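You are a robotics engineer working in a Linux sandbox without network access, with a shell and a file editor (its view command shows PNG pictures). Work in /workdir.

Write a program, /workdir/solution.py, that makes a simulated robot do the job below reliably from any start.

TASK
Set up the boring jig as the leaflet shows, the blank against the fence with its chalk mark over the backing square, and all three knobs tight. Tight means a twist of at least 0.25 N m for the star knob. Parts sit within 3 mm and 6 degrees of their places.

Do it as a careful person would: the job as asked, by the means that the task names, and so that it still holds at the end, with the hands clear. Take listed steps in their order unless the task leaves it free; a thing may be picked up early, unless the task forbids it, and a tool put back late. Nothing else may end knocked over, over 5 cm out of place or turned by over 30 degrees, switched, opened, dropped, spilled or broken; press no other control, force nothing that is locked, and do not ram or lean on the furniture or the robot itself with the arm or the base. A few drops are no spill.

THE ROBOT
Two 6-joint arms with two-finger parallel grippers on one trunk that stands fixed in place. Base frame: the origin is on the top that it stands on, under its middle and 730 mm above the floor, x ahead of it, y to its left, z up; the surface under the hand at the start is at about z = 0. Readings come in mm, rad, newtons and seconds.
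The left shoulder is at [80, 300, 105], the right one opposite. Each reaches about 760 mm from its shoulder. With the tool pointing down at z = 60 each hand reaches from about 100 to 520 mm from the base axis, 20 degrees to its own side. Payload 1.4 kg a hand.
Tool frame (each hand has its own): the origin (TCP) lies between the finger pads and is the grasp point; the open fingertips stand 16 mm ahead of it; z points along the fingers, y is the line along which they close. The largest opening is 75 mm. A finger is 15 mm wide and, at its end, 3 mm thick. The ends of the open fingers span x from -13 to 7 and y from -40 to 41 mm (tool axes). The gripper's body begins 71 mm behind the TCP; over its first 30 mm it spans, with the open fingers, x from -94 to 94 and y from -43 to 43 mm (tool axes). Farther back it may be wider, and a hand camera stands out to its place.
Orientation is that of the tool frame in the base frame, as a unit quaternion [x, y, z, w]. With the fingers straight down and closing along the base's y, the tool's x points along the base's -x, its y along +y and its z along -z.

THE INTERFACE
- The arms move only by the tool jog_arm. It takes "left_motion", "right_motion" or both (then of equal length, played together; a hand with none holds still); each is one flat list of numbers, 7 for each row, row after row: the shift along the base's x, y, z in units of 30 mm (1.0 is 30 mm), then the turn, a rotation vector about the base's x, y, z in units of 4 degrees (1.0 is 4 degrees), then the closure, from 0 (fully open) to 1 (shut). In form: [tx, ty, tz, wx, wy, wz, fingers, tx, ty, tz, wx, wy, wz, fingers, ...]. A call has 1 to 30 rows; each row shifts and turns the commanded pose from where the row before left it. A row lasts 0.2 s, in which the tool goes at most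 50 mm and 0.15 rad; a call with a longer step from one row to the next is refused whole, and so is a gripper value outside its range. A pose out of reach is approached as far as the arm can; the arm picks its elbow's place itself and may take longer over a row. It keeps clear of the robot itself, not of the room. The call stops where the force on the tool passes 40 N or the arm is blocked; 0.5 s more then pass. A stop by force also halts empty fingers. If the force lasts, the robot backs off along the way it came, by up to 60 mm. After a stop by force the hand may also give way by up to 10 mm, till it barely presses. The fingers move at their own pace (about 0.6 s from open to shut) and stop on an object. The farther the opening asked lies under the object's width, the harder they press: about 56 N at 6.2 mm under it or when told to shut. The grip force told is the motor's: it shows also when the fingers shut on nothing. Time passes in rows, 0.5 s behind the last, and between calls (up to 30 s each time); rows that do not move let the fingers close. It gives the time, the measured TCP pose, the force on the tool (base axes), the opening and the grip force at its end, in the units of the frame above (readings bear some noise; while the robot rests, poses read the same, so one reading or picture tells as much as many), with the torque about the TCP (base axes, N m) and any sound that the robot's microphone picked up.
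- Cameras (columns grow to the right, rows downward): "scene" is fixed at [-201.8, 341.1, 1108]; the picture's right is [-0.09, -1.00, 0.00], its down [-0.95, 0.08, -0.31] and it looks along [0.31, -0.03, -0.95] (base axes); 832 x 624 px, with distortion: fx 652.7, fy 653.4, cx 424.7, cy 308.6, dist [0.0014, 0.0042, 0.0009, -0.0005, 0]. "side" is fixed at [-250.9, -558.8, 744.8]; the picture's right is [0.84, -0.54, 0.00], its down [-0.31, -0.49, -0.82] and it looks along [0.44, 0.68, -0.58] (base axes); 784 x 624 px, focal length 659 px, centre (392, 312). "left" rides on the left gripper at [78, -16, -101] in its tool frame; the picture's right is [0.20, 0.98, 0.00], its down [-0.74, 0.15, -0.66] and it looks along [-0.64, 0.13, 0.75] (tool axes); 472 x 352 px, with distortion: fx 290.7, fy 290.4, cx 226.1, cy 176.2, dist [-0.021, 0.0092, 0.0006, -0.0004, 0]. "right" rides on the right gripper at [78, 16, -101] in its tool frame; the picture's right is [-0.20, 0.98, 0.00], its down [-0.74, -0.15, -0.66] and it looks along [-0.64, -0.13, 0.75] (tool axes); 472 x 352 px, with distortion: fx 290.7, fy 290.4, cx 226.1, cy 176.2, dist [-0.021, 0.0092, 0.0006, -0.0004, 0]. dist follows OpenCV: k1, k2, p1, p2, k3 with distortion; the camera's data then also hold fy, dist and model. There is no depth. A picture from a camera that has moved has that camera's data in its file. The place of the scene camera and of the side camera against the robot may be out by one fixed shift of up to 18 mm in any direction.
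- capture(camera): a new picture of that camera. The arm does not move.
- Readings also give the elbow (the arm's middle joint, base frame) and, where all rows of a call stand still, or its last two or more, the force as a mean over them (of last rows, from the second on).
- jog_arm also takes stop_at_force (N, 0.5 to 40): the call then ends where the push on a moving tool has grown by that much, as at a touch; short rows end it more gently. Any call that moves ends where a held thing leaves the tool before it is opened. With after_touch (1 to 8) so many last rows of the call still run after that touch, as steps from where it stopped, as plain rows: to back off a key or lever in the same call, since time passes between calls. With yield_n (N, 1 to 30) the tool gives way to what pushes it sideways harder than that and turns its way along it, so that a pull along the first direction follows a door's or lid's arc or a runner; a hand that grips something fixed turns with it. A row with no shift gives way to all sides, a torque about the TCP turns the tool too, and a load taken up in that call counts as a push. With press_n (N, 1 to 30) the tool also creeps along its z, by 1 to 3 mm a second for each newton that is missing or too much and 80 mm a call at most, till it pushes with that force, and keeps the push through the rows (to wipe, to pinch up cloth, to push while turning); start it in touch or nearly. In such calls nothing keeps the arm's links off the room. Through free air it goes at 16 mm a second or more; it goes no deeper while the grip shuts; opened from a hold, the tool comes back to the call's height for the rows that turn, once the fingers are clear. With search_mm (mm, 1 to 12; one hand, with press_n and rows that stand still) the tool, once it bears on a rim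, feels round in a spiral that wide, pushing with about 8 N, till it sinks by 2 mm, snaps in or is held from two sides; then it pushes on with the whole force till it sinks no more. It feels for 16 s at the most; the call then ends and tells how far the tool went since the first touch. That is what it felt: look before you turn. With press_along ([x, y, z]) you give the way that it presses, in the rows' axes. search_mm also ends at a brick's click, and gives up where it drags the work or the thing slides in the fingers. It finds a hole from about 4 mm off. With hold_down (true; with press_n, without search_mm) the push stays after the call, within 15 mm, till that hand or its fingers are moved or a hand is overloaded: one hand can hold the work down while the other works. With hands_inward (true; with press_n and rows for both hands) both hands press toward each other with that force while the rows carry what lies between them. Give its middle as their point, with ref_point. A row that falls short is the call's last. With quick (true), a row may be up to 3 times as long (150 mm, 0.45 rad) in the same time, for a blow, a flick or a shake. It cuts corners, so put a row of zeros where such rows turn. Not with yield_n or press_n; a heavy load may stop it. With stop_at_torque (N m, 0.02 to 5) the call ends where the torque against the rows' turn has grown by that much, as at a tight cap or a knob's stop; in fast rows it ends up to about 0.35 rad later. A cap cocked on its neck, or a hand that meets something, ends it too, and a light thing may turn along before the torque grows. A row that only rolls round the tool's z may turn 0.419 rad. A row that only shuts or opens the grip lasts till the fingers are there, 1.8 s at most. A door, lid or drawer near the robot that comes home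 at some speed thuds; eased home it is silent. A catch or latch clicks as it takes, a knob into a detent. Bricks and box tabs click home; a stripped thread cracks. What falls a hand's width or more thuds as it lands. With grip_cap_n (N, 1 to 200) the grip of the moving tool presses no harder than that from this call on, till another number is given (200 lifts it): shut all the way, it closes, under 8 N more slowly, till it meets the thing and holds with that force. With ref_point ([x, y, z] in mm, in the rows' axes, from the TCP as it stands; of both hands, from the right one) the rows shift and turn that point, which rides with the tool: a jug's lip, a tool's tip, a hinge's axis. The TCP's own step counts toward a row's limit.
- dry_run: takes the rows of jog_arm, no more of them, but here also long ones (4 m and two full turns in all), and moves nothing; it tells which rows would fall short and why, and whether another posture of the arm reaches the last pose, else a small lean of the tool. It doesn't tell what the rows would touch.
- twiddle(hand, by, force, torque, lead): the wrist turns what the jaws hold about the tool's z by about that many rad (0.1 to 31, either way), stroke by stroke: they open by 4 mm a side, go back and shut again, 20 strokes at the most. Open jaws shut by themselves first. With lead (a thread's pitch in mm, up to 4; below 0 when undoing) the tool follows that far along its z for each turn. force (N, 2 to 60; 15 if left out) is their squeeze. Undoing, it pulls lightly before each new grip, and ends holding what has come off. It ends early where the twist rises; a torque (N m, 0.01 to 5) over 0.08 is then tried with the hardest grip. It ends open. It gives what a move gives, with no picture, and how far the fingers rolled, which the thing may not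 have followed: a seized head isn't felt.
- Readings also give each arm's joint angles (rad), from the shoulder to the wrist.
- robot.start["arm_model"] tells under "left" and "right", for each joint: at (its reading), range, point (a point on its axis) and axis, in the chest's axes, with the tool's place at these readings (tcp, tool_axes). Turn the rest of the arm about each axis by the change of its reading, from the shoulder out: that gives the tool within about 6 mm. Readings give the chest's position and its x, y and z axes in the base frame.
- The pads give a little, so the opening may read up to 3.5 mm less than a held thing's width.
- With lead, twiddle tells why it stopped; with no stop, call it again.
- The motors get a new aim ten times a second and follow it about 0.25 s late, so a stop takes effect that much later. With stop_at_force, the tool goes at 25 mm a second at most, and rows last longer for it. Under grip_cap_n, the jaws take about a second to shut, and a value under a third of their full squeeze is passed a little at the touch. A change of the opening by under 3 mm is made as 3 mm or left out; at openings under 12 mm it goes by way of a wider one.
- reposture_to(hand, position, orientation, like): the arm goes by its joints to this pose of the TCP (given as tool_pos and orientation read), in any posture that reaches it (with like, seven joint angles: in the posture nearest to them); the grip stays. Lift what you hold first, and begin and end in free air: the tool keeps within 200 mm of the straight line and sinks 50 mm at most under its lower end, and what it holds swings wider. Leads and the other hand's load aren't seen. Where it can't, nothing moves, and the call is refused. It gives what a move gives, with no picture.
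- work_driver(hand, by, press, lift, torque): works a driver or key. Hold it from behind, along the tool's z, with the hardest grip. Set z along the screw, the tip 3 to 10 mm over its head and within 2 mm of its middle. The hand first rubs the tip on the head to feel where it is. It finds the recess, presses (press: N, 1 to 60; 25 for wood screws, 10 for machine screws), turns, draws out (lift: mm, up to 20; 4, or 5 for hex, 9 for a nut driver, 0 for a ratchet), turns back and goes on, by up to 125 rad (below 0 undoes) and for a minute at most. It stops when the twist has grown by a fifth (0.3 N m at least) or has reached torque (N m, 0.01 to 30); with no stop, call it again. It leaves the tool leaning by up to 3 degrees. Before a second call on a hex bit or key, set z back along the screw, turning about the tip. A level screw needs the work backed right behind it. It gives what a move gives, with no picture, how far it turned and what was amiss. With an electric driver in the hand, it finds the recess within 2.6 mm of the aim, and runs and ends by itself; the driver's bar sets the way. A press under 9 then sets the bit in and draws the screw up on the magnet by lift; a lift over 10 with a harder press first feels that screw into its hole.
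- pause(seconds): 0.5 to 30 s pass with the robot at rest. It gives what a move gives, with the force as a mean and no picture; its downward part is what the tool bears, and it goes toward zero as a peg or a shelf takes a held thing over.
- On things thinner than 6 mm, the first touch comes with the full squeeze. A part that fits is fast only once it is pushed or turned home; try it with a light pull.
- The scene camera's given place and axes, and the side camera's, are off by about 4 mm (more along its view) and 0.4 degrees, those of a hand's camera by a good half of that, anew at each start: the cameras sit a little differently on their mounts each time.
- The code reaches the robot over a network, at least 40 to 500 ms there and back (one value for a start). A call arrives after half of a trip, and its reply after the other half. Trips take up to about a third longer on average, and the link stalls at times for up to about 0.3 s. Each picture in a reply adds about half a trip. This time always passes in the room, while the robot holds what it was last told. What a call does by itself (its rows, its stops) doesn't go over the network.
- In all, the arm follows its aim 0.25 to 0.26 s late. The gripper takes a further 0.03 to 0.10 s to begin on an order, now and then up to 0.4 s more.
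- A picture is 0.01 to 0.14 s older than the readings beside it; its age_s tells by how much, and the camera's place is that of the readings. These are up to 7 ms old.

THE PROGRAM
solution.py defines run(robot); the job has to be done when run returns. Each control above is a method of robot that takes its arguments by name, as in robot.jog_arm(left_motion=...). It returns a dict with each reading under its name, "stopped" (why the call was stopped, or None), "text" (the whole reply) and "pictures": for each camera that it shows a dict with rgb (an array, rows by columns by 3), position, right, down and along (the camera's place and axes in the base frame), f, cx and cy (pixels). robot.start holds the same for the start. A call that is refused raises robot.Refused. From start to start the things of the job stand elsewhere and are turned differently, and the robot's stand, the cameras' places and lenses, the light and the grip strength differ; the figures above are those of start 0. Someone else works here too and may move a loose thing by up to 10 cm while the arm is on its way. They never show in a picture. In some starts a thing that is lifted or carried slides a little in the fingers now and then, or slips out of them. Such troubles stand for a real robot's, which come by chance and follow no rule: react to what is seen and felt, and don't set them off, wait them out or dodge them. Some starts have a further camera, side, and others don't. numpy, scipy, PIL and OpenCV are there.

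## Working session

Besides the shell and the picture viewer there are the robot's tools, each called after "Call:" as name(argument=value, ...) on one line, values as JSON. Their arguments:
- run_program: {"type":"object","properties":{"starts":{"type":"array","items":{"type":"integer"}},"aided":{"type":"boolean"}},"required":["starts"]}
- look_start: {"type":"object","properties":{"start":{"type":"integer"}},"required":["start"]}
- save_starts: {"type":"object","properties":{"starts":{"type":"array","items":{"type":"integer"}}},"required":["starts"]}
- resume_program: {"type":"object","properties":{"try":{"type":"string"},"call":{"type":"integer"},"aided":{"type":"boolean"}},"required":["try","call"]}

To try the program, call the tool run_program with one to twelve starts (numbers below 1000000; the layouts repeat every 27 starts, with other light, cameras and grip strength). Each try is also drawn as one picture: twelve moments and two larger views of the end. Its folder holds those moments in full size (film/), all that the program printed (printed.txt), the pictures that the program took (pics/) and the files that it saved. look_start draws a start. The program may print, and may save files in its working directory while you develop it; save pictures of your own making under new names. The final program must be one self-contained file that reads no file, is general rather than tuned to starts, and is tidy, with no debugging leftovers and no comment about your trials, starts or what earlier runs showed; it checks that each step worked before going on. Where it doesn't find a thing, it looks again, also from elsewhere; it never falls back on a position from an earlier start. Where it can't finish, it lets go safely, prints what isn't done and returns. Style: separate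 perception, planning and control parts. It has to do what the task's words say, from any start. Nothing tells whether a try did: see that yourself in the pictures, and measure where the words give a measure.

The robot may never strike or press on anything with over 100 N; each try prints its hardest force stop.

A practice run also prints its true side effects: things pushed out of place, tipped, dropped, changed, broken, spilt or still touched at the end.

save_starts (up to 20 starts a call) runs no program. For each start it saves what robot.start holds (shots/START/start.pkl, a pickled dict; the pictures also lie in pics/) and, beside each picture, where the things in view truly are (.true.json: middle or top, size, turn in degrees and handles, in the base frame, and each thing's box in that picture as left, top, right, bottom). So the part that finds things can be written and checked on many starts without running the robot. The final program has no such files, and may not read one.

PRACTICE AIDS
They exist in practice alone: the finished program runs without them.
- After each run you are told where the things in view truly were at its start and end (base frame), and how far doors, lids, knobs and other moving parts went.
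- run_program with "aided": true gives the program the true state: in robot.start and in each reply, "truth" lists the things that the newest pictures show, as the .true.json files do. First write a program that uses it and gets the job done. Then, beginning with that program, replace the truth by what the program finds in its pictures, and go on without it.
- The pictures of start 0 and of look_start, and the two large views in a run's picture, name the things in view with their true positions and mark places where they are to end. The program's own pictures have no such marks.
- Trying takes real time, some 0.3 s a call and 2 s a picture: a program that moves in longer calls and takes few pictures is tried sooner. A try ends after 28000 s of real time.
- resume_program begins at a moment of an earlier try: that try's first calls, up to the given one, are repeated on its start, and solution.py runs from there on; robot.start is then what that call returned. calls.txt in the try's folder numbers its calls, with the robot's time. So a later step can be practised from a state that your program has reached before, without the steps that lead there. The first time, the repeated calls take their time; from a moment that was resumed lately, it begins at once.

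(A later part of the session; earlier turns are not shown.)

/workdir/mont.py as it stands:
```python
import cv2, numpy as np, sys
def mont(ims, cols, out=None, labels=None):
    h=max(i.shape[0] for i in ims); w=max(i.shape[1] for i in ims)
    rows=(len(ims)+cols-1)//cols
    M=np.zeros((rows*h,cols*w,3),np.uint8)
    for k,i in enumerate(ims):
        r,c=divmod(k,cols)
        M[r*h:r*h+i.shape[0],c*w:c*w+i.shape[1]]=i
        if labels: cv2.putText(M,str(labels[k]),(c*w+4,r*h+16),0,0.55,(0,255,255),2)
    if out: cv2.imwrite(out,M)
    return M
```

View /workdir/v/a.png

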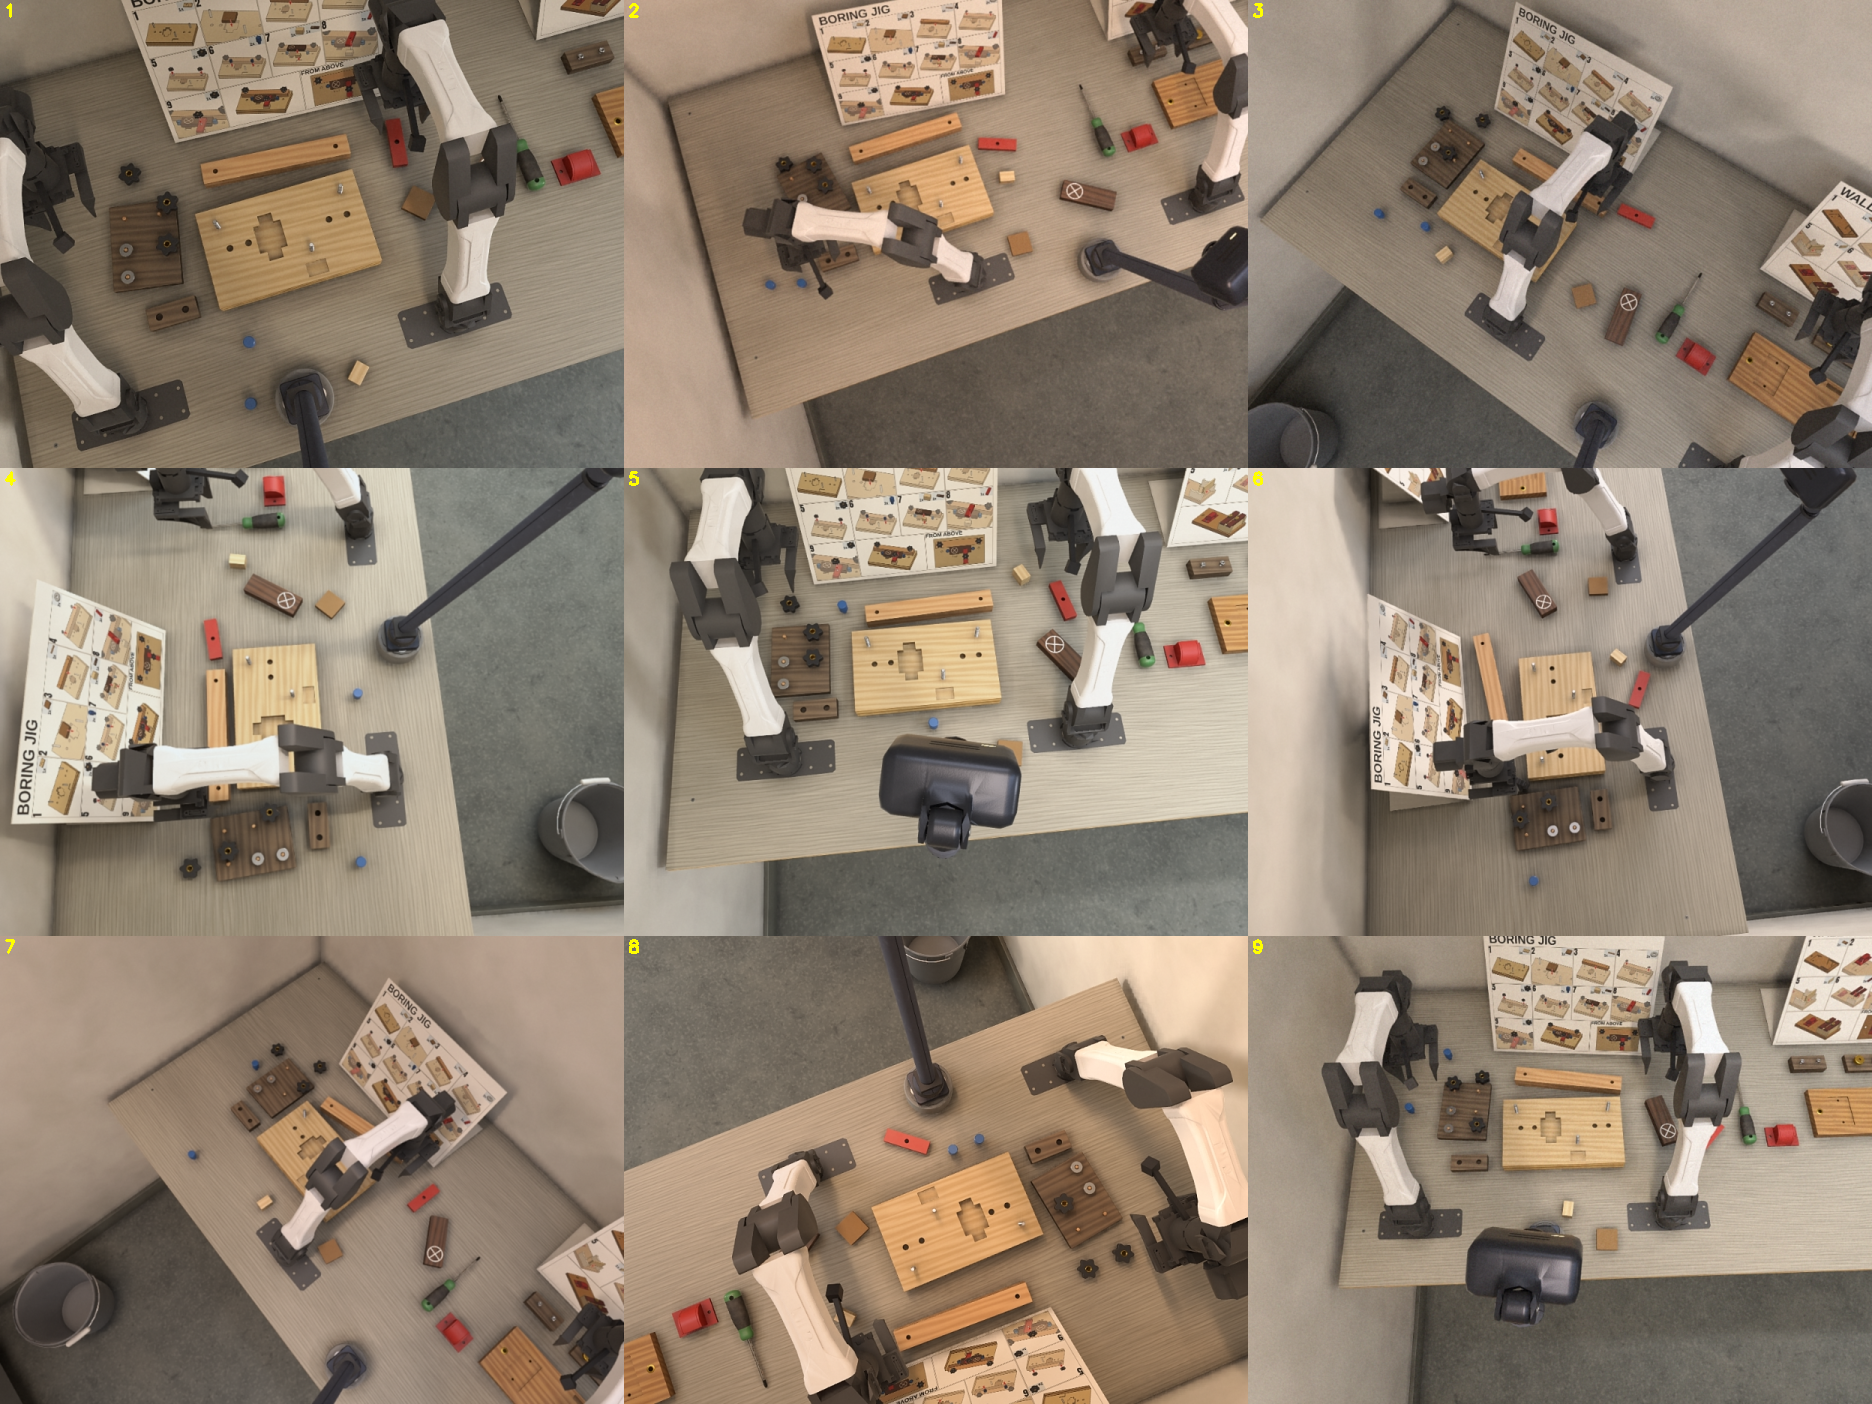

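```bash
cd /workdir; python3 -c "
from mont import *
ims=[cv2.imread('shots/%d/pics/000_scene.png'%s) for s in range(40)]
mont([cv2.resize(i,None,fx=.75,fy=.75,interpolation=cv2.INTER_AREA) for i in ims[10:19]],3,'v/a.png',list(range(10,19)))
mont([cv2.resize(i,None,fx=.75,fy=.75,interpolation=cv2.INTER_AREA) for i in ims[19:27]+[ims[36]]],3,'v/b.png',list(range(19,27))+[36])
import pickle,json
names=set()
for s in range(28):
    T={}
    for c in ['scene','side','left','right']:
        for t in json.load(open('shots/%d/pics/000_%s.true.json'%(s,c)))['things']:
            T[(t['name'],tuple(t['centre']))]=t
            names.add(t['name'])
    print(s,'; '.join('%s %d,%d,%d y%d%s'%(k[0].split()[-1][:5],*k[1],t['yaw'],(' T%d'%t['tilt'] if t['tilt'] else '')) for k,t in sorted(T.items()) if k[0] in ['backing square','beech fence','washer','stop pin','opener blank','heel block','clamp bar','star knob','jig leaflet']))
print(names)
"
```

```text
0 squar 171,40,6 y-85; fence 369,344,15 y-85; bar 356,-50,7 y27; block 187,-104,13 y69; leafl 536,248,133 y-87; blank 295,62,11 y-11; knob 304,550,27 y74; knob 413,613,12 y-4; knob 425,546,12 y-1; pin 75,560,10 y146 T90; pin 104,613,18 y-111; washe 217,604,25 y-86; washe 267,607,25 y-86
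1 squar 277,-305,6 y-44; fence 431,-70,15 y-94; bar 403,-302,7 y81; block 14,-101,13 y135; leafl 612,-109,133 y-93; blank 280,-423,11 y127; knob 328,161,27 y35; knob 405,144,27 y163; knob 485,201,12 y155; pin 18,91,18 y26; pin 119,66,18 y-4; washe 293,246,25 y-99; washe 343,238,25 y-99
2 squar 101,163,6 y-95; fence 441,340,15 y-90; bar 356,128,7 y158; block 266,137,13 y-104; blank 159,-35,11 y-122; knob 384,561,27 y-79; knob 443,572,27 y-79; knob 472,642,14 y-102 T11; pin 175,682,18 y148; pin 195,752,18 y61; washe 323,615,25 y-79; washe 372,624,25 y-79
3 squar 228,183,6 y49; fence 439,396,15 y-88; bar 474,186,7 y-171; block 116,525,13 y-15; blank 239,77,11 y-168; knob 336,681,27 y178; knob 424,777,12 y-156; knob 468,673,12 y-65; pin 107,726,18 y156; pin 146,607,18 y28; washe 283,728,25 y-92; washe 333,726,25 y-92
4 squar 145,-103,6 y-134; fence 408,181,15 y-90; bar 415,-38,7 y7; block 352,-225,13 y-9; blank 274,-133,11 y-33; knob 305,353,27 y-73; knob 391,421,27 y52; knob 470,449,12 y177; pin 104,117,18 y71; pin 129,461,18 y135; washe 284,436,25 y-85; washe 333,441,25 y-85
5 squar 29,-155,6 y169; fence 369,-21,15 y-87; bar 364,-322,7 y-77; block 435,-237,13 y25; leafl 561,26,133 y-89; blank 224,-303,11 y-145; knob 266,234,27 y-91; knob 326,233,27 y-91; knob 408,286,12 y141; pin 101,-6,18 y-149; pin 387,168,18 y-171; washe 217,299,25 y-91; washe 267,298,25 y-91
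6 squar 144,-197,6 y86; fence 439,60,15 y98; bar 77,101,7 y155; block 119,14,13 y-47; blank 306,-190,11 y-65; knob 326,359,27 y-87; knob 390,311,19 y148 T90; knob 394,391,27 y-82; pin 141,244,18 y1; pin 374,526,18 y-10; washe 273,420,25 y-87; washe 323,423,25 y-87
7 squar 148,233,6 y-102; fence 442,435,15 y-76; bar 435,183,7 y-91; block 94,443,13 y176; blank 378,76,11 y38; knob 389,643,27 y169; knob 413,798,12 y157; knob 474,671,12 y-2; pin 22,676,18 y173; pin 329,794,18 y-178; washe 285,727,25 y-90; washe 335,727,25 y-90
8 squar 210,-255,6 y-68; fence 457,-110,15 y-92; bar 85,-84,7 y140; block 371,-330,13 y-137; leafl 602,-151,133 y-91; blank 215,-388,11 y124; knob 328,163,27 y-82; knob 466,238,12 y-60; knob 467,159,12 y-47; pin 140,-3,18 y-118; pin 141,56,18 y-75; washe 269,220,25 y-82; washe 319,227,25 y-82
9 squar 7,-146,6 y-93; fence 430,-70,15 y-98; bar 260,-425,7 y47; block 81,-56,13 y171; blank 309,-308,11 y16; knob 302,165,27 y22; knob 422,230,27 y101; knob 444,158,14 y66 T11; pin 358,341,18 y-14; pin 517,251,18 y-57; washe 298,239,25 y-94; washe 348,235,25 y-94
10 squar 281,-305,6 y151; fence 411,-98,15 y-89; bar 497,-269,7 y-2; block 181,-328,13 y175; blank 205,-428,11 y-37; knob 268,149,27 y-72; knob 361,276,19 y10 T90; knob 439,173,12 y92; pin 136,5,18 y-166; pin 343,308,18 y44; washe 275,220,25 y-86; washe 325,224,25 y-86
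11 squar -4,179,6 y-77; fence 373,218,15 y-94; bar 109,10,7 y158; block 145,-98,13 y156; leafl 571,290,133 y-94; blank 201,49,11 y-80; knob 269,541,27 y-89; knob 419,504,12 y-180; knob 429,588,12 y89; pin 131,633,18 y12; pin 314,692,18 y-42; washe 218,604,25 y-89; washe 268,605,25 y-89
12 squar 104,86,6 y21; fence 423,250,15 y-90; bar 313,-133,7 y-100; block 366,-25,13 y-144; blank 174,-65,11 y-14; knob 289,468,27 y-113; knob 464,446,12 y-141; knob 484,522,12 y124; pin 281,604,18 y111; pin 481,288,18 y86; washe 285,527,25 y-90; washe 335,527,25 y-90
13 squar 83,-157,6 y-179; fence 441,-63,15 y-77; bar 457,-314,7 y-3; block 387,-271,13 y21; blank 270,-332,11 y9; knob 373,190,27 y86; knob 468,127,12 y177; knob 471,224,12 y-76; pin 66,-67,18 y108; pin 320,302,18 y125; washe 279,238,25 y-95; washe 329,234,25 y-95
14 squar 28,-135,6 y160; fence 362,2,15 y-91; bar 440,-310,7 y40; block 416,-70,13 y-85; leafl 569,3,133 y-91; blank 279,-271,11 y-4; knob 249,201,27 y99; knob 351,362,12 y112; knob 394,215,13 y-8 T9; pin 30,128,18 y-93; pin 48,-65,18 y76; washe 231,273,25 y-84; washe 280,278,25 y-84
15 squar 145,-77,6 y12; fence 451,219,15 y-85; bar 432,13,7 y-145; block 126,123,13 y-117; blank 209,-180,11 y-17; knob 355,424,27 y-85; knob 396,534,14 y177 T11; knob 439,458,27 y-172; pin 26,479,18 y-97; pin 493,440,18 y-2; washe 300,483,25 y-85; washe 350,487,25 y-85
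16 squar 210,-154,6 y-71; fence 428,21,15 y-87; bar 431,-192,7 y-145; block 133,-189,13 y-141; blank 258,-310,11 y89; knob 365,236,27 y-180; knob 412,362,14 y112 T12; knob 492,307,12 y124; pin 99,-6,18 y-86; pin 443,434,18 y106; washe 269,317,25 y-88; washe 319,319,25 y-88
17 squar 20,-163,6 y-171; fence 424,7,15 y-96; bar 404,-247,7 y-74; block 102,-115,13 y-101; blank 293,-245,11 y-108; knob 335,263,27 y-90; knob 436,228,13 y91 T10; knob 460,301,12 y-107; pin 151,156,18 y-16; pin 275,402,18 y-107; washe 285,327,25 y-90; washe 335,327,25 y-90
18 squar 93,-97,6 y-108; fence 420,153,15 y-94; bar 374,-81,7 y93; block 286,-73,13 y17; blank 303,-202,11 y55; knob 288,371,27 y169; knob 372,496,15 y113 T50; knob 460,338,12 y172; pin 113,178,18 y-17; pin 465,393,18 y-23; washe 271,429,25 y-89; washe 321,430,25 y-89
19 squar 171,-148,6 y-161; fence 467,161,15 y102; bar 461,-62,7 y63; block 291,-12,13 y-98; blank 342,-150,11 y-83; knob 328,430,27 y-95; knob 391,407,27 y19; knob 470,446,12 y7; pin 129,368,18 y-112; pin 474,535,18 y-42; washe 283,498,25 y-95; washe 333,494,25 y-95
20 squar 228,-156,6 y45; fence 400,76,15 y-82; bar 348,-213,7 y-33; block 90,-87,13 y59; leafl 569,159,133 y-93; blank 189,-244,11 y12; knob 345,291,27 y4; knob 403,380,12 y-128; knob 416,306,12 y-164; pin 29,135,18 y-71; pin 166,406,18 y-34; washe 235,327,25 y-90; washe 285,327,25 y-90
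21 squar 207,-113,6 y24; fence 409,154,15 y-92; bar 367,-54,7 y57; block 408,-151,13 y17; blank 297,-212,11 y155; knob 295,356,27 y166; knob 438,361,15 y130 T50; knob 460,415,12 y180; pin 120,412,18 y22; pin 134,182,18 y-90; washe 285,427,25 y-90; washe 335,427,25 y-90
22 squar 73,77,6 y-107; fence 423,150,15 y-90; bar 403,-104,7 y3; block 111,-125,13 y10; blank 304,-139,11 y138; knob 333,396,27 y-84; knob 450,401,12 y52; knob 470,475,12 y68; pin 149,104,18 y-170; pin 149,241,18 y167; washe 276,454,25 y-84; washe 326,459,25 y-84
23 squar 293,-1,6 y-108; fence 449,220,15 y-89; bar 44,113,7 y-167; block 465,0,13 y150; blank 142,-140,11 y-25; knob 340,454,27 y-130; knob 420,595,27 y128; knob 473,489,19 y-154 T90; pin 101,512,18 y86; pin 148,509,18 y132; washe 309,521,25 y-57; washe 351,549,25 y-57
24 squar 60,129,6 y26; fence 420,370,15 y-94; bar 262,166,7 y-92; block 419,155,13 y101; blank 360,50,11 y-30; knob 310,595,27 y177; knob 435,615,27 y93; knob 437,694,14 y164 T11; pin 15,573,18 y12; pin 102,486,18 y-144; washe 323,686,25 y-107; washe 371,671,25 y-107
25 squar 97,35,6 y11; fence 447,199,15 y97; bar 389,-18,7 y-167; block 464,5,13 y158; blank 196,-97,11 y14; knob 352,424,27 y-88; knob 369,549,12 y-139; knob 494,448,12 y-162; pin 128,196,18 y179; pin 133,367,18 y75; washe 300,487,25 y-88; washe 350,488,25 y-88
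26 squar 22,128,6 y-154; fence 376,224,15 y-97; bar 120,-22,7 y157; block 122,79,13 y77; blank 289,-39,11 y-63; knob 297,506,27 y-91; knob 358,569,27 y-91; knob 407,487,12 y-45; pin 80,611,10 y-9 T90; pin 481,493,18 y55; washe 248,571,25 y-91; washe 298,570,25 y-91
27 squar 171,40,6 y-85; fence 369,344,15 y-85; bar 356,-50,7 y27; block 187,-104,13 y69; leafl 536,248,133 y-87; blank 295,62,11 y-11; knob 304,550,27 y74; knob 413,613,12 y-4; knob 425,546,12 y-1; pin 75,560,10 y146 T90; pin 104,613,18 y-111; washe 217,604,25 y-86; washe 267,607,25 y-86
{'cross screw', 'jig leaflet', 'oak backboard', 'star knob', 'knob board', 'cross screwdriver', 'backing square', 'jig base', 'screw block', 'washer', 'stop holder', 'cast opener', 'clamp bar', 'beech fence', 'stop pin', 'heel block', 'thumb nut', 'opener blank'}
```

View /workdir/v/a.png

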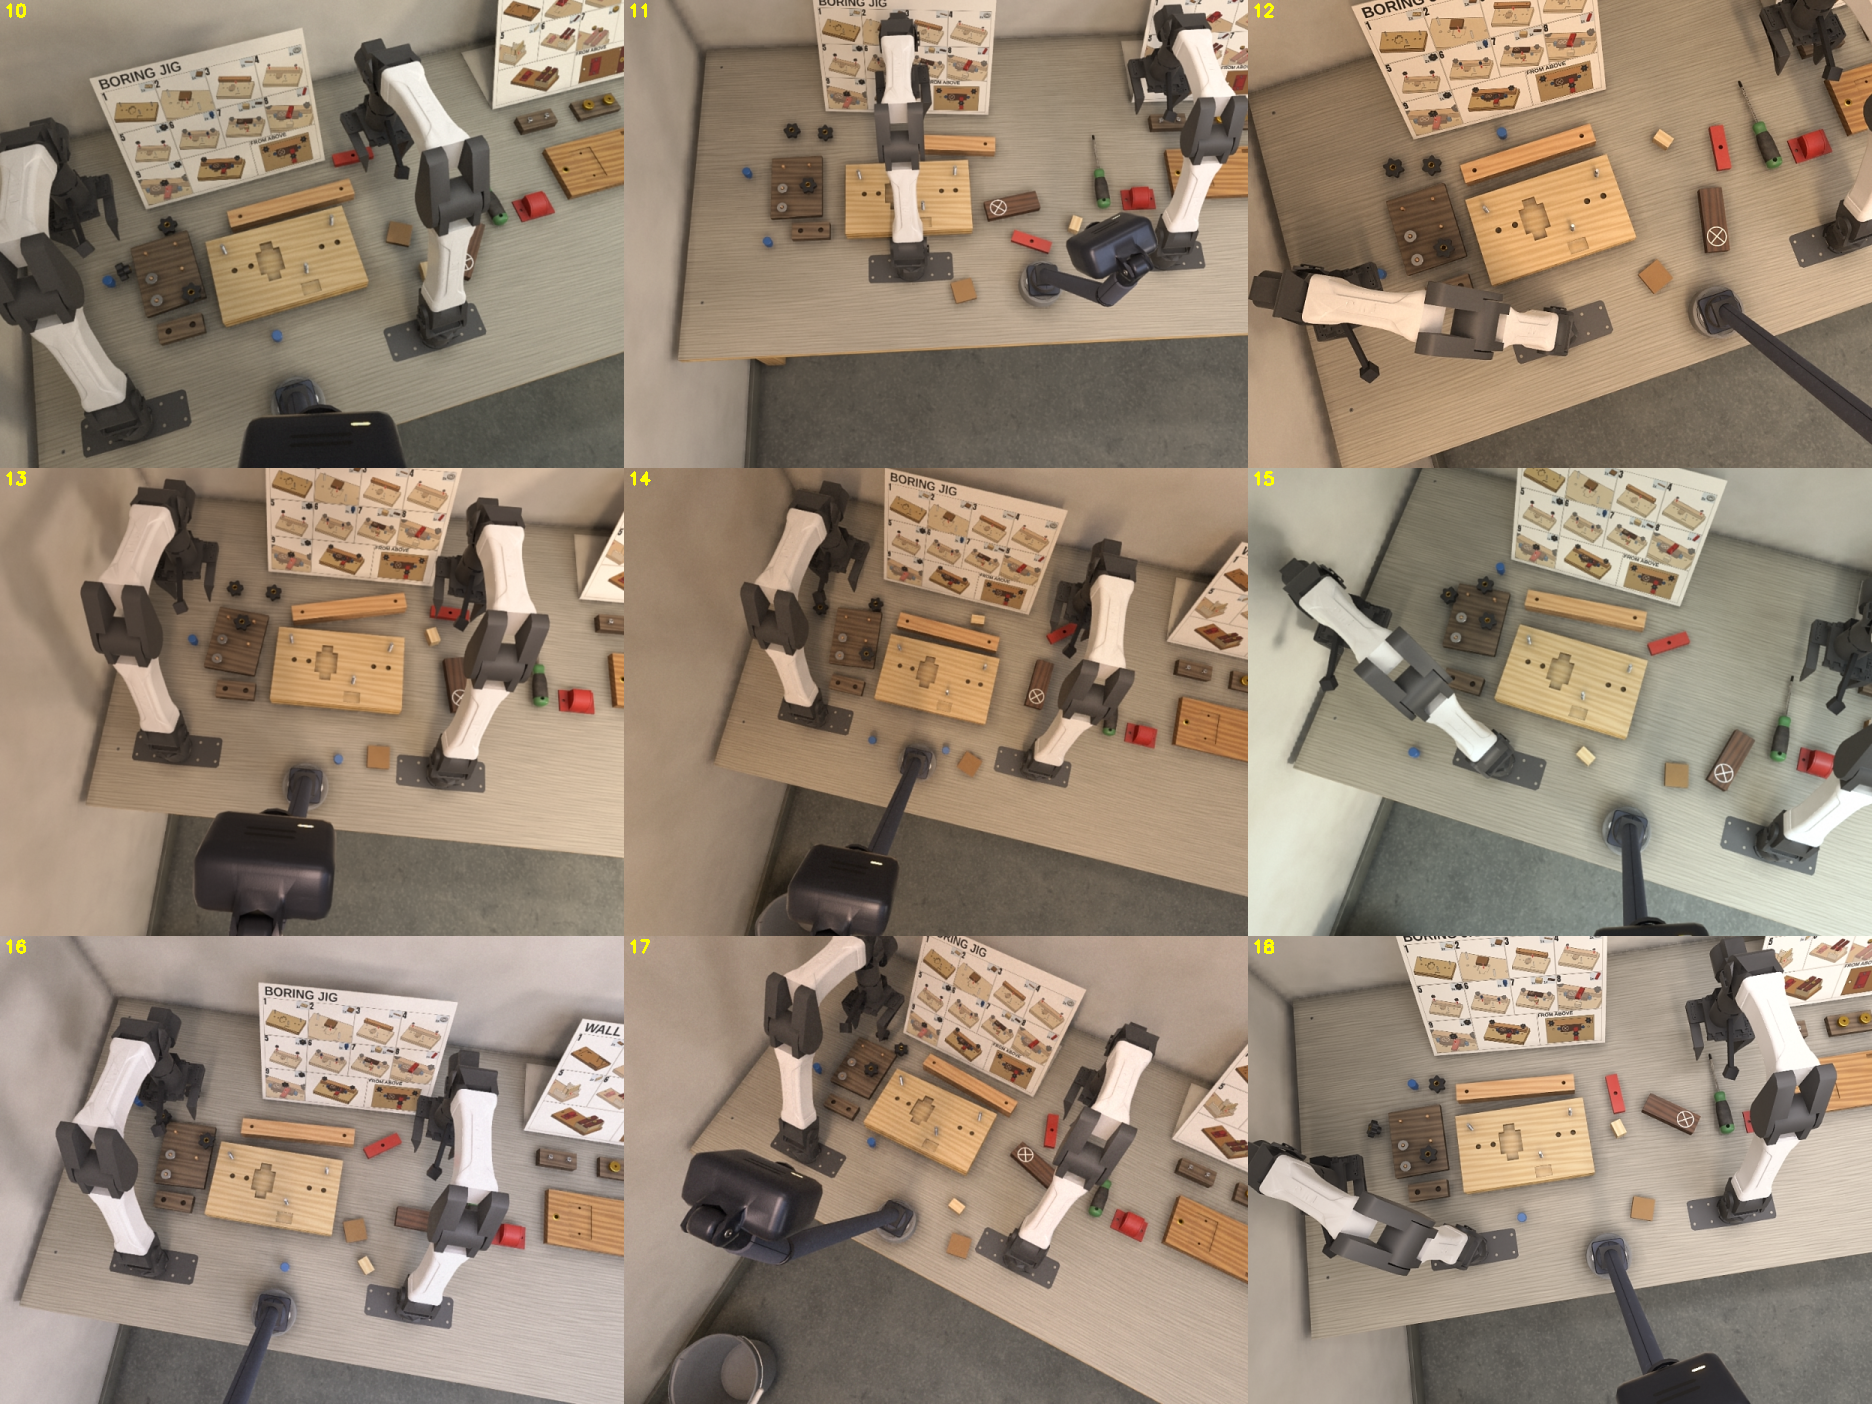

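View /workdir/v/b.png

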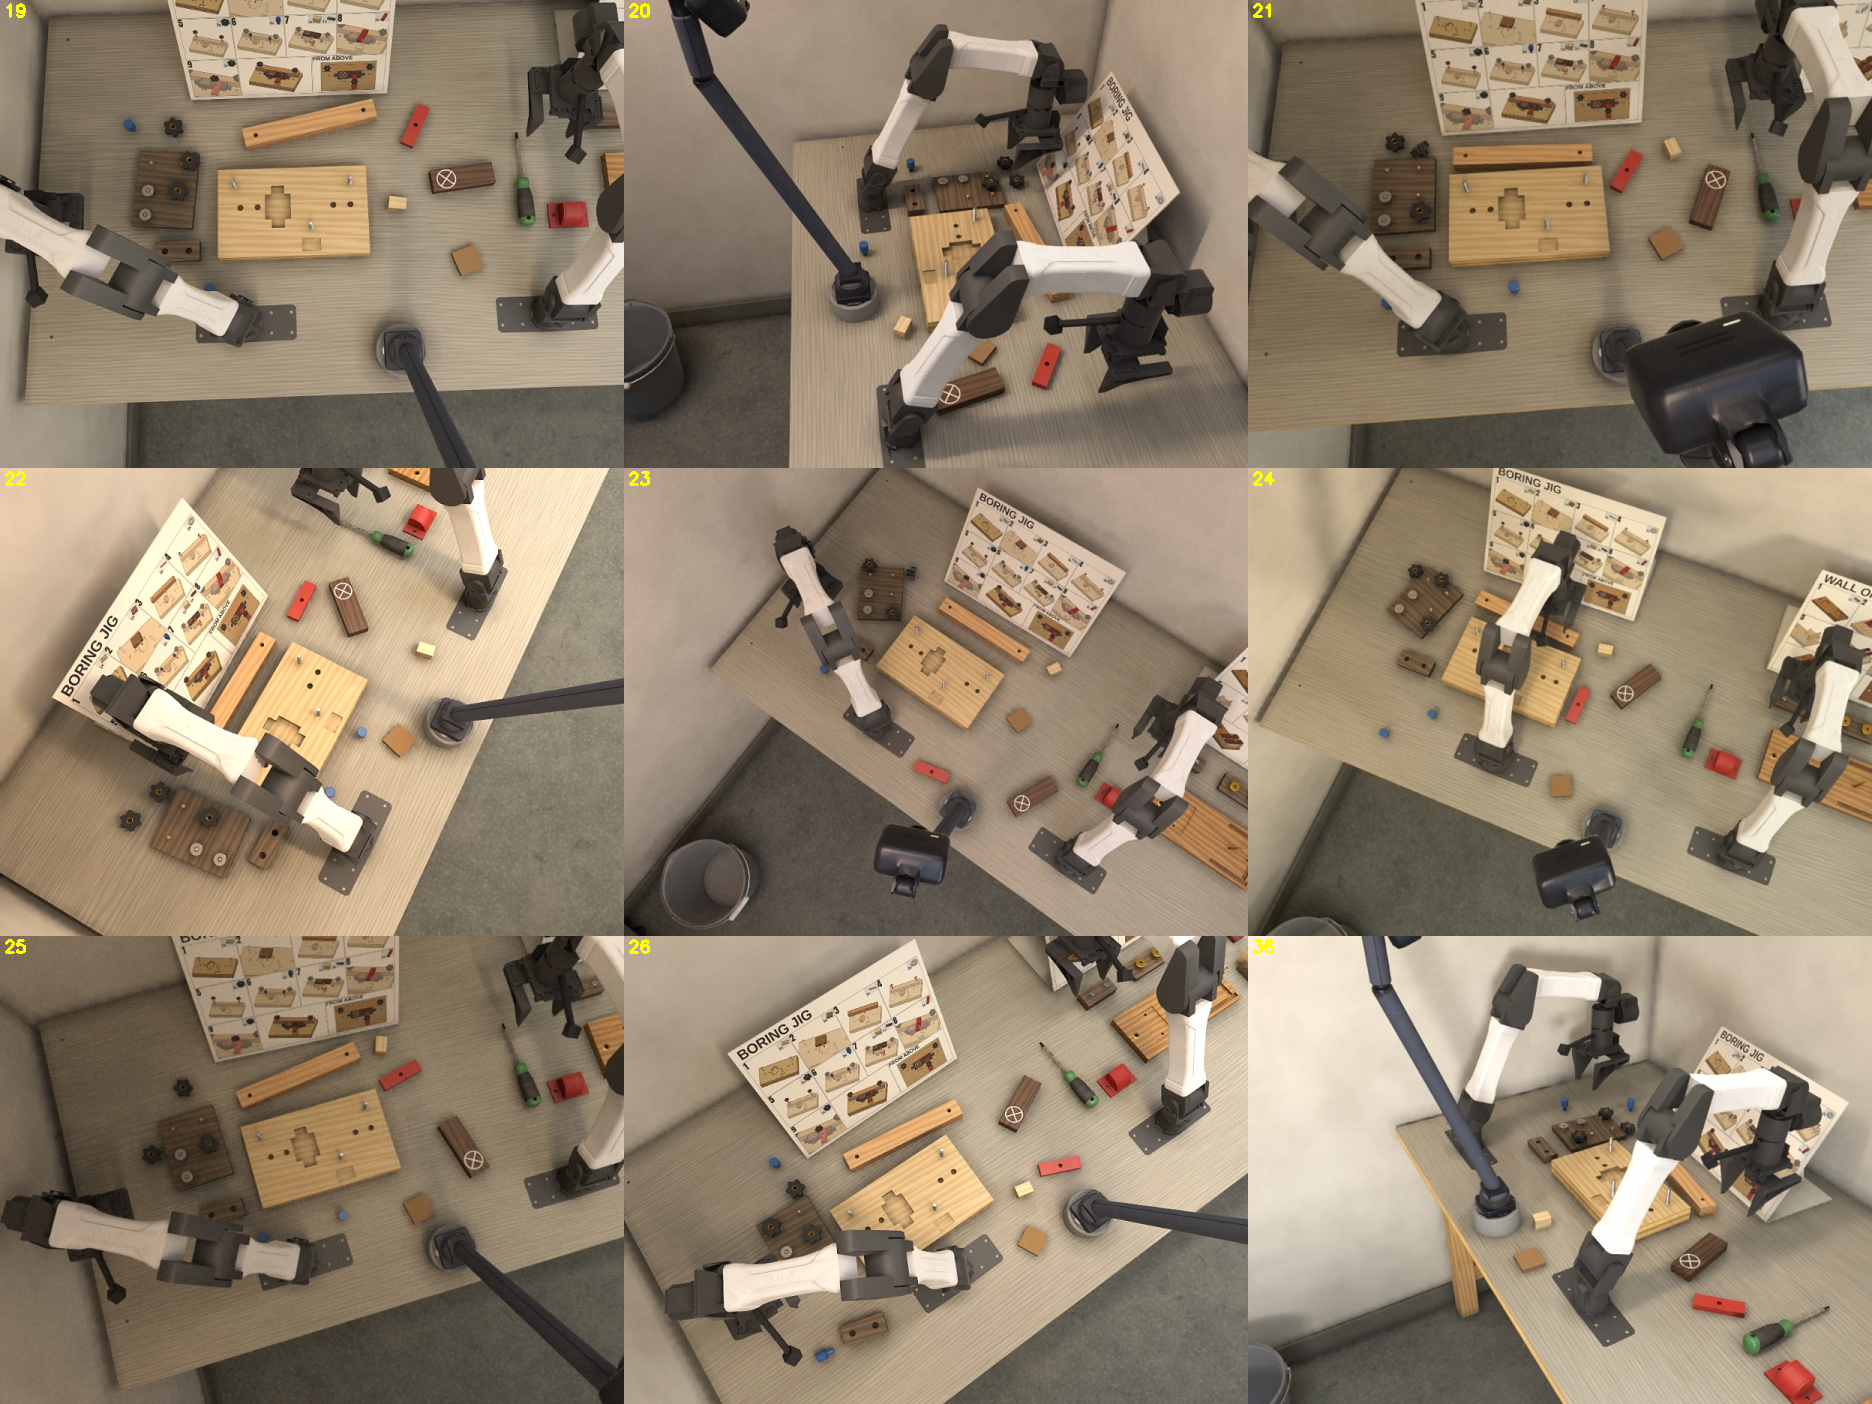

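Call:
look_start(start=1)

```text
time: 0.0
left_tool_pos: [398.7, 296.5, 110.5]
left_orientation: [0.0, 1.0, -0.002, -0.01]
left_contact_force: [0.8, -0.1, -0.1]
left_torque: [-0.03, 0.0, 0.0]
left_opening: 75.0
left_grip_force: 0.1
left_joint angles: [0.007, 0.452, 0.0, 1.33, 1.381, 1.567, 0.007]
left_elbow: [194.9, 299.0, 341.8]
right_tool_pos: [397.7, -296.5, 118.2]
right_orientation: [0.0, 1.0, 0.002, -0.018]
right_contact_force: [0.3, 0.2, -0.8]
right_torque: [0.0, 0.0, 0.0]
right_opening: 75.0
right_grip_force: 0.0
right_joint angles: [0.007, 0.466, 0.0, 1.283, 1.428, 1.567, 0.007]
right_elbow: [199.1, -299.1, 341.1]
chest position: [0.0, -0.1, 105.0]
chest axes: [[1.0, 0.0, 0.0], [0.0, 1.0, 0.0], [0.0, 0.0, 1.0]]
pictures: runs/003_start1/pics/000_scene.png, runs/003_start1/pics/000_right.png, runs/003_start1/pics/000_left.png, runs/003_start1/pics/000_side.png
```

```bash
cd /workdir; python3 -c "
import pickle,json
for s in range(27):
    T={}
    for c in ['scene','side','left','right']:
        for t in json.load(open('shots/%d/pics/000_%s.true.json'%(s,c)))['things']:
            T[(t['name'],tuple(t['centre']))]=t
    for k,t in T.items():
        if k[0] in ['jig base','knob board','stop holder']: 
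            if s<3: print(s,t)
            elif k[0]=='jig base': print(s,t['centre'],t['yaw'])
"
```

```text
1 {'name': 'knob board', 'centre': [345.0, 205.0, 14.0], 'size': [124.0, 160.0, 28.0], 'yaw': -99.0, 'tilt': 0, 'foot_top_z': [0.0, 28.0]}
1 {'name': 'stop holder', 'centre': [208.0, 185.0, 10.0], 'size': [90.0, 40.0, 20.0], 'yaw': -90.0, 'tilt': 0, 'foot_top_z': [0.0, 20.0]}
2 {'name': 'stop holder', 'centre': [208.0, 585.0, 10.0], 'size': [90.0, 40.0, 20.0], 'yaw': -90.0, 'tilt': 0, 'foot_top_z': [0.0, 20.0]}
4 [278.0, 150.0, 41.0] -90.0
6 [278.0, 150.0, 41.0] -90.0
9 [278.0, -50.0, 41.0] -90.0
10 [278.0, -50.0, 41.0] -90.0
13 [278.0, -50.0, 41.0] -90.0
22 [278.0, 150.0, 41.0] -90.0
24 [278.0, 350.0, 41.0] -90.0
```

```bash
cd /workdir; cat > solution.py <<'E'
import numpy as np, pickle, time
from scipy.spatial.transform import Rotation as Rot
R0=np.diag([-1.,1,-1])
def ori(yaw,pitch=0): return Rot.from_euler('z',yaw,degrees=True).as_matrix()@Rot.from_euler('y',-pitch,degrees=True).as_matrix()@R0
class A:
    def __init__(s,robot,side):
        s.r=robot; s.side=side; s.last=robot.start; s.g=0
        s.cp=np.array(s.last[side+'_tool_pos']); s.cR=Rot.from_quat(s.last[side+'_orientation']).as_matrix()
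    def go(s,p,R,**k):
        d=np.array(p)-s.cp; w=Rot.from_matrix(R@s.cR.T).as_rotvec()
        n=int(max(2,np.ceil(np.linalg.norm(d)/25),np.ceil(np.linalg.norm(w)/.1)))
        row=list(d/n/30)+list(np.degrees(w)/n/4)+[s.g]
        s.last=r=s.r.jog_arm(**{s.side+'_motion':[float(x) for x in row*n]},**k)
        s.cp=np.array(p,float); s.cR=R
        e=np.degrees(Rot.from_matrix(Rot.from_quat(r[s.side+'_orientation']).as_matrix()@R.T).as_rotvec())
        print('go',np.round(p),'err',np.round(np.array(r[s.side+'_tool_pos'])-p,1),np.round(e,1),'F',r[s.side+'_contact_force'],r['stopped'],list(r['pictures']),r['time'])
        return r
def run(robot):
    a=A(robot,'left')
    print([m for m in dir(robot) if not m.startswith('_')])
    r=a.go([340,300,170],ori(0)); print(r['text']); print({k:type(v) for k,v in r.items()})
    out=[]
    def cap():
        c=robot.capture(camera='left'); out.append(dict(c['pictures']['left'],pos=a.last['left_tool_pos'],q=a.last['left_orientation']))
        return c
    for z in (55,125,195,250):
        ys=(210,310,410,510)
        for y in (ys if z in (55,195) else ys[::-1]):
            x=440+z*.5
            a.go([x,y,z+45],ori(0,35))
            c=cap()
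    print(c['text'],list(c))
    a.go([380,350,200],ori(0,0))
    for p in ([340,350,180],[300,350,180],[300,270,120],[300,430,120],[340,270,120],[340,430,120],[380,640,110],[330,640,110],[330,660,80]):
        a.go(p,ori(0,-10)); cap()
    pickle.dump(out,open('caps.pkl','wb'))
E
python3 -c "
import json
for c in ['scene','side','left','right']:
    for t in json.load(open('shots/24/pics/000_%s.true.json'%c))['things']:
        if c=='scene': print(t)
"
```

```text
{'name': 'backing square', 'centre': [60.0, 129.0, 6.0], 'size': [50.0, 50.0, 12.0], 'yaw': 26.0, 'tilt': 0, 'foot_top_z': [0.0, 12.0], 'box': [403, 408, 432, 440]}
{'name': 'beech fence', 'centre': [420.0, 370.0, 15.0], 'size': [280.0, 40.0, 30.0], 'yaw': -94.0, 'tilt': 0, 'foot_top_z': [0.0, 30.0], 'box': [302, 163, 442, 244]}
{'name': 'washer', 'centre': [371.0, 671.0, 25.0], 'size': [24.0, 23.0, 3.0], 'yaw': -107.0, 'tilt': 0, 'foot_top_z': [23.0, 26.0], 'box': [213, 163, 226, 175]}
{'name': 'stop pin', 'centre': [102.0, 486.0, 18.0], 'size': [20.0, 20.0, 36.0], 'yaw': -144.0, 'tilt': 0, 'foot_top_z': [0.0, 36.0], 'box': [239, 322, 252, 335]}
{'name': 'washer', 'centre': [323.0, 686.0, 25.0], 'size': [24.0, 23.0, 3.0], 'yaw': -107.0, 'tilt': 0, 'foot_top_z': [23.0, 26.0], 'box': [195, 181, 208, 193]}
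{'name': 'stop pin', 'centre': [15.0, 573.0, 18.0], 'size': [20.0, 20.0, 36.0], 'yaw': 12.0, 'tilt': 0, 'foot_top_z': [0.0, 36.0], 'box': [174, 347, 188, 360]}
{'name': 'opener blank', 'centre': [360.0, 50.0, 11.0], 'size': [130.0, 46.0, 22.0], 'yaw': -30.0, 'tilt': 0, 'foot_top_z': [0.0, 22.0], 'box': [482, 260, 551, 323]}
{'name': 'heel block', 'centre': [419.0, 155.0, 13.0], 'size': [36.0, 24.0, 26.0], 'yaw': 101.0, 'tilt': 0, 'foot_top_z': [0.0, 26.0], 'box': [466, 233, 487, 253]}
{'name': 'clamp bar', 'centre': [262.0, 166.0, 7.0], 'size': [28.0, 94.0, 14.0], 'yaw': -92.0, 'tilt': 0, 'foot_top_z': [0.0, 14.0], 'box': [423, 291, 457, 342]}
{'name': 'star knob', 'centre': [437.0, 694.0, 14.0], 'size': [42.0, 38.0, 24.0], 'yaw': 164.0, 'tilt': 11, 'foot_top_z': [-2.0, 29.0], 'box': [213, 128, 234, 147]}
{'name': 'star knob', 'centre': [435.0, 615.0, 27.0], 'size': [42.0, 38.0, 24.0], 'yaw': 93.0, 'tilt': 0, 'foot_top_z': [15.0, 39.0], 'box': [248, 138, 269, 161]}
{'name': 'star knob', 'centre': [310.0, 595.0, 27.0], 'size': [42.0, 38.0, 24.0], 'yaw': 177.0, 'tilt': 0, 'foot_top_z': [15.0, 39.0], 'box': [228, 197, 251, 219]}
{'name': 'cross screw', 'centre': [463.0, -298.0, 24.0], 'size': [11.0, 11.0, 15.0], 'yaw': -90.0, 'tilt': 0, 'foot_top_z': [16.0, 31.0], 'box': [712, 304, 718, 310]}
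{'name': 'cross screw', 'centre': [463.0, -342.0, 24.0], 'size': [11.0, 11.0, 15.0], 'yaw': -90.0, 'tilt': 0, 'foot_top_z': [16.0, 31.0]}
{'name': 'screw block', 'centre': [463.0, -320.0, 11.0], 'size': [90.0, 40.0, 22.0], 'yaw': -90.0, 'tilt': 0, 'foot_top_z': [0.0, 22.0], 'box': [695, 297, 744, 332]}
{'name': 'jig base', 'centre': [278.0, 350.0, 41.0], 'size': [300.0, 180.0, 81.0], 'yaw': -90.0, 'tilt': 0, 'foot_top_z': [0.0, 81.0], 'box': [258, 198, 444, 345]}
```

Call:
run_program(starts=[24], aided=true)

```text
start 24: the program ran to its end; ended at 54 s after 52 calls; force stops 1, the hardest at 40 N; side effects: jig base was pushed out of place; jig base is still touched; picture: runs/004_start24/film.png
truly, at the start (base frame, mm): backing square middle [60.0, 129.0, 6.0], turned 26.0 degrees; beech fence middle [420.0, 370.0, 15.0], turned -94.0 degrees; washer middle [371.0, 671.0, 25.0], turned -107.0 degrees; stop pin middle [102.0, 486.0, 18.0], turned -144.0 degrees; washer middle [323.0, 686.0, 25.0], turned -107.0 degrees; stop pin middle [15.0, 573.0, 18.0], turned 12.0 degrees; opener blank middle [360.0, 50.0, 11.0], turned -30.0 degrees; heel block middle [419.0, 155.0, 13.0], turned 101.0 degrees; clamp bar middle [262.0, 166.0, 7.0], turned -92.0 degrees; star knob middle [437.0, 694.0, 14.0], turned 164.0 degrees; star knob middle [435.0, 615.0, 27.0], turned 93.0 degrees; star knob middle [310.0, 595.0, 27.0], turned 177.0 degrees; cross screw middle [463.0, -298.0, 24.0], turned -90.0 degrees; cross screw middle [463.0, -342.0, 24.0], turned -90.0 degrees; screw block middle [463.0, -320.0, 11.0], turned -90.0 degrees; jig base middle [278.0, 350.0, 41.0], turned -90.0 degrees
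truly, at the end (base frame, mm): backing square middle [60.0, 129.0, 6.0], turned 26.0 degrees; beech fence middle [428.0, 373.0, 15.0], turned -90.0 degrees; washer middle [372.0, 680.0, 25.0], turned -106.0 degrees; stop pin middle [102.0, 486.0, 18.0], turned -144.0 degrees; washer middle [324.0, 693.0, 25.0], turned -105.0 degrees; stop pin middle [15.0, 573.0, 18.0], turned 12.0 degrees; opener blank middle [360.0, 50.0, 11.0], turned -30.0 degrees; heel block middle [419.0, 155.0, 13.0], turned 101.0 degrees; clamp bar middle [262.0, 166.0, 7.0], turned -92.0 degrees; star knob middle [438.0, 709.0, 13.0], turned 160.0 degrees; star knob middle [437.0, 625.0, 27.0], turned 94.0 degrees; star knob middle [314.0, 603.0, 27.0], turned 179.0 degrees; jig base middle [305.0, 423.0, 41.0], turned -85.0 degrees; cross screw middle [463.0, -298.0, 24.0], turned -90.0 degrees; cross screw middle [463.0, -342.0, 24.0], turned -90.0 degrees; screw block middle [463.0, -320.0, 11.0], turned -90.0 degrees
6
go [468. 310. 100.] err [-0.1  0.2 -1. ] [0.  0.3 0.3] F [-0.3, -0.8, -0.9] None [] 5.6
go [468. 410. 100.] err [-1.2 -0.7  0.5] [ 0.2 -0.1  0.2] F [-3.3, -2.3, 1.0] None [] 7.6
go [468. 510. 100.] err [-0.9 -0.2  0.8] [ 0.2 -0.   0.2] F [-5.7, -3.5, -2.0] None [] 9.5
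go [502. 510. 170.] err [-1.8 -0.2  1.1] [ 0.  -0.2 -0.1] F [-6.0, -2.6, -3.9] None [] 11.5
go [502. 410. 170.] err [ 0.2  0.  -2. ] [-0.1  0.3 -0. ] F [7.0, 3.0, 2.7] None [] 13.5
go [502. 310. 170.] err [ 0.3 -0.3 -2.3] [-0.1  0.4 -0.1] F [8.9, 1.2, 3.7] None [] 15.4
go [502. 210. 170.] err [-0.6  0.3  0.2] [-0.1 -0.1 -0.1] F [-3.9, 1.5, -2.5] None [] 17.4
go [538. 210. 240.] err [-1.9  0.1 -3.1] [0.3 0.9 0.3] F [-2.7, -0.6, -1.4] None [] 19.4
go [538. 310. 240.] err [ 0.7 -0.8 -2.9] [0.  0.3 0.3] F [4.6, -1.2, 3.6] None [] 21.4
go [538. 410. 240.] err [-1.3 -0.7  2.7] [ 0.1 -0.2  0.3] F [-7.4, -1.6, -4.2] None [] 23.4
go [538. 510. 240.] err [  0.  -88.4   2.3] [ 0.4 -0.7  0.2] F [-4.1, -2.8, -1.2] None [] 24.8
go [565. 510. 295.] err [-28.9 -89.3 -53. ] [ 0.3 -0.5  0.2] F [-3.5, -2.5, -1.0] None [] 26.2
go [565. 410. 295.] err [-26.7 -87.9 -58.6] [-0.1  0.6 -0.1] F [-0.3, 0.6, 0.6] None [] 28.2
go [565. 310. 295.] err [-28.3 -88.  -53.7] [-0.2 -0.2 -0.2] F [9.8, -1.0, 6.8] None [] 30.3
go [565. 210. 295.] err [-30.3 -39.  -51.4] [-0.2 -1.  -0.2] F [1.1, -0.8, 0.8] None [] 32.1
taken ['stopped', 'text', 'taken', 'truth', 'pictures']
go [380 350 200] err [-27.6 -39.1 -56.9] [ 0.  -0.6  0. ] F [-4.0, -0.7, -1.9] None [] 35.4
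go [340 350 180] err [-27.5 -39.6 -55.4] [ 0.1 -0.7 -0.1] F [-1.5, 0.6, 0.2] None [] 36.6
go [300 350 180] err [-28.7 -40.7 -55.7] [ 0.  -0.1  0. ] F [6.3, 0.7, 3.1] None [] 38.1
go [300 270 120] err [-28.2 -38.1 -54.7] [ 0.2 -0.6 -0.1] F [-1.3, 1.3, 0.1] None [] 40.1
go [300 430 120] err [-30.9 -40.3 -55.4] [ 0.  -0.4  0.1] F [-6.0, -2.4, -3.2] None [] 42.7
go [340 270 120] err [-40.   -2.1 -44.9] [ 7.8  1.5 -0.7] F [-6.9, 14.4, 2.5] None [] 45.2
go [340 430 120] err [-29.2 -40.7 -55.8] [ 0.1 -0.4  0.1] F [-2.0, -1.4, 1.0] None [] 47.8
go [380 640 110] err [ -62.8 -161.8  -29.7] [-13.    4.6   3.4] F [4.1, 1.3, 0.9] stopped in row 9 (left hand): the force on the tool passed its limit at 40 N (the readings are from after the stop); the commanded pose is now the measured one [] 50.7
go [330 640 110] err [ -10.3 -158.   -31.8] [-11.9   4.1   3.1] F [1.6, 0.8, 0.8] None [] 52.0
go [330 660  80] err [ -10.3 -178.    -1.8] [-11.9   4.1   3.1] F [1.7, 0.0, 0.6] None [] 53.4
```

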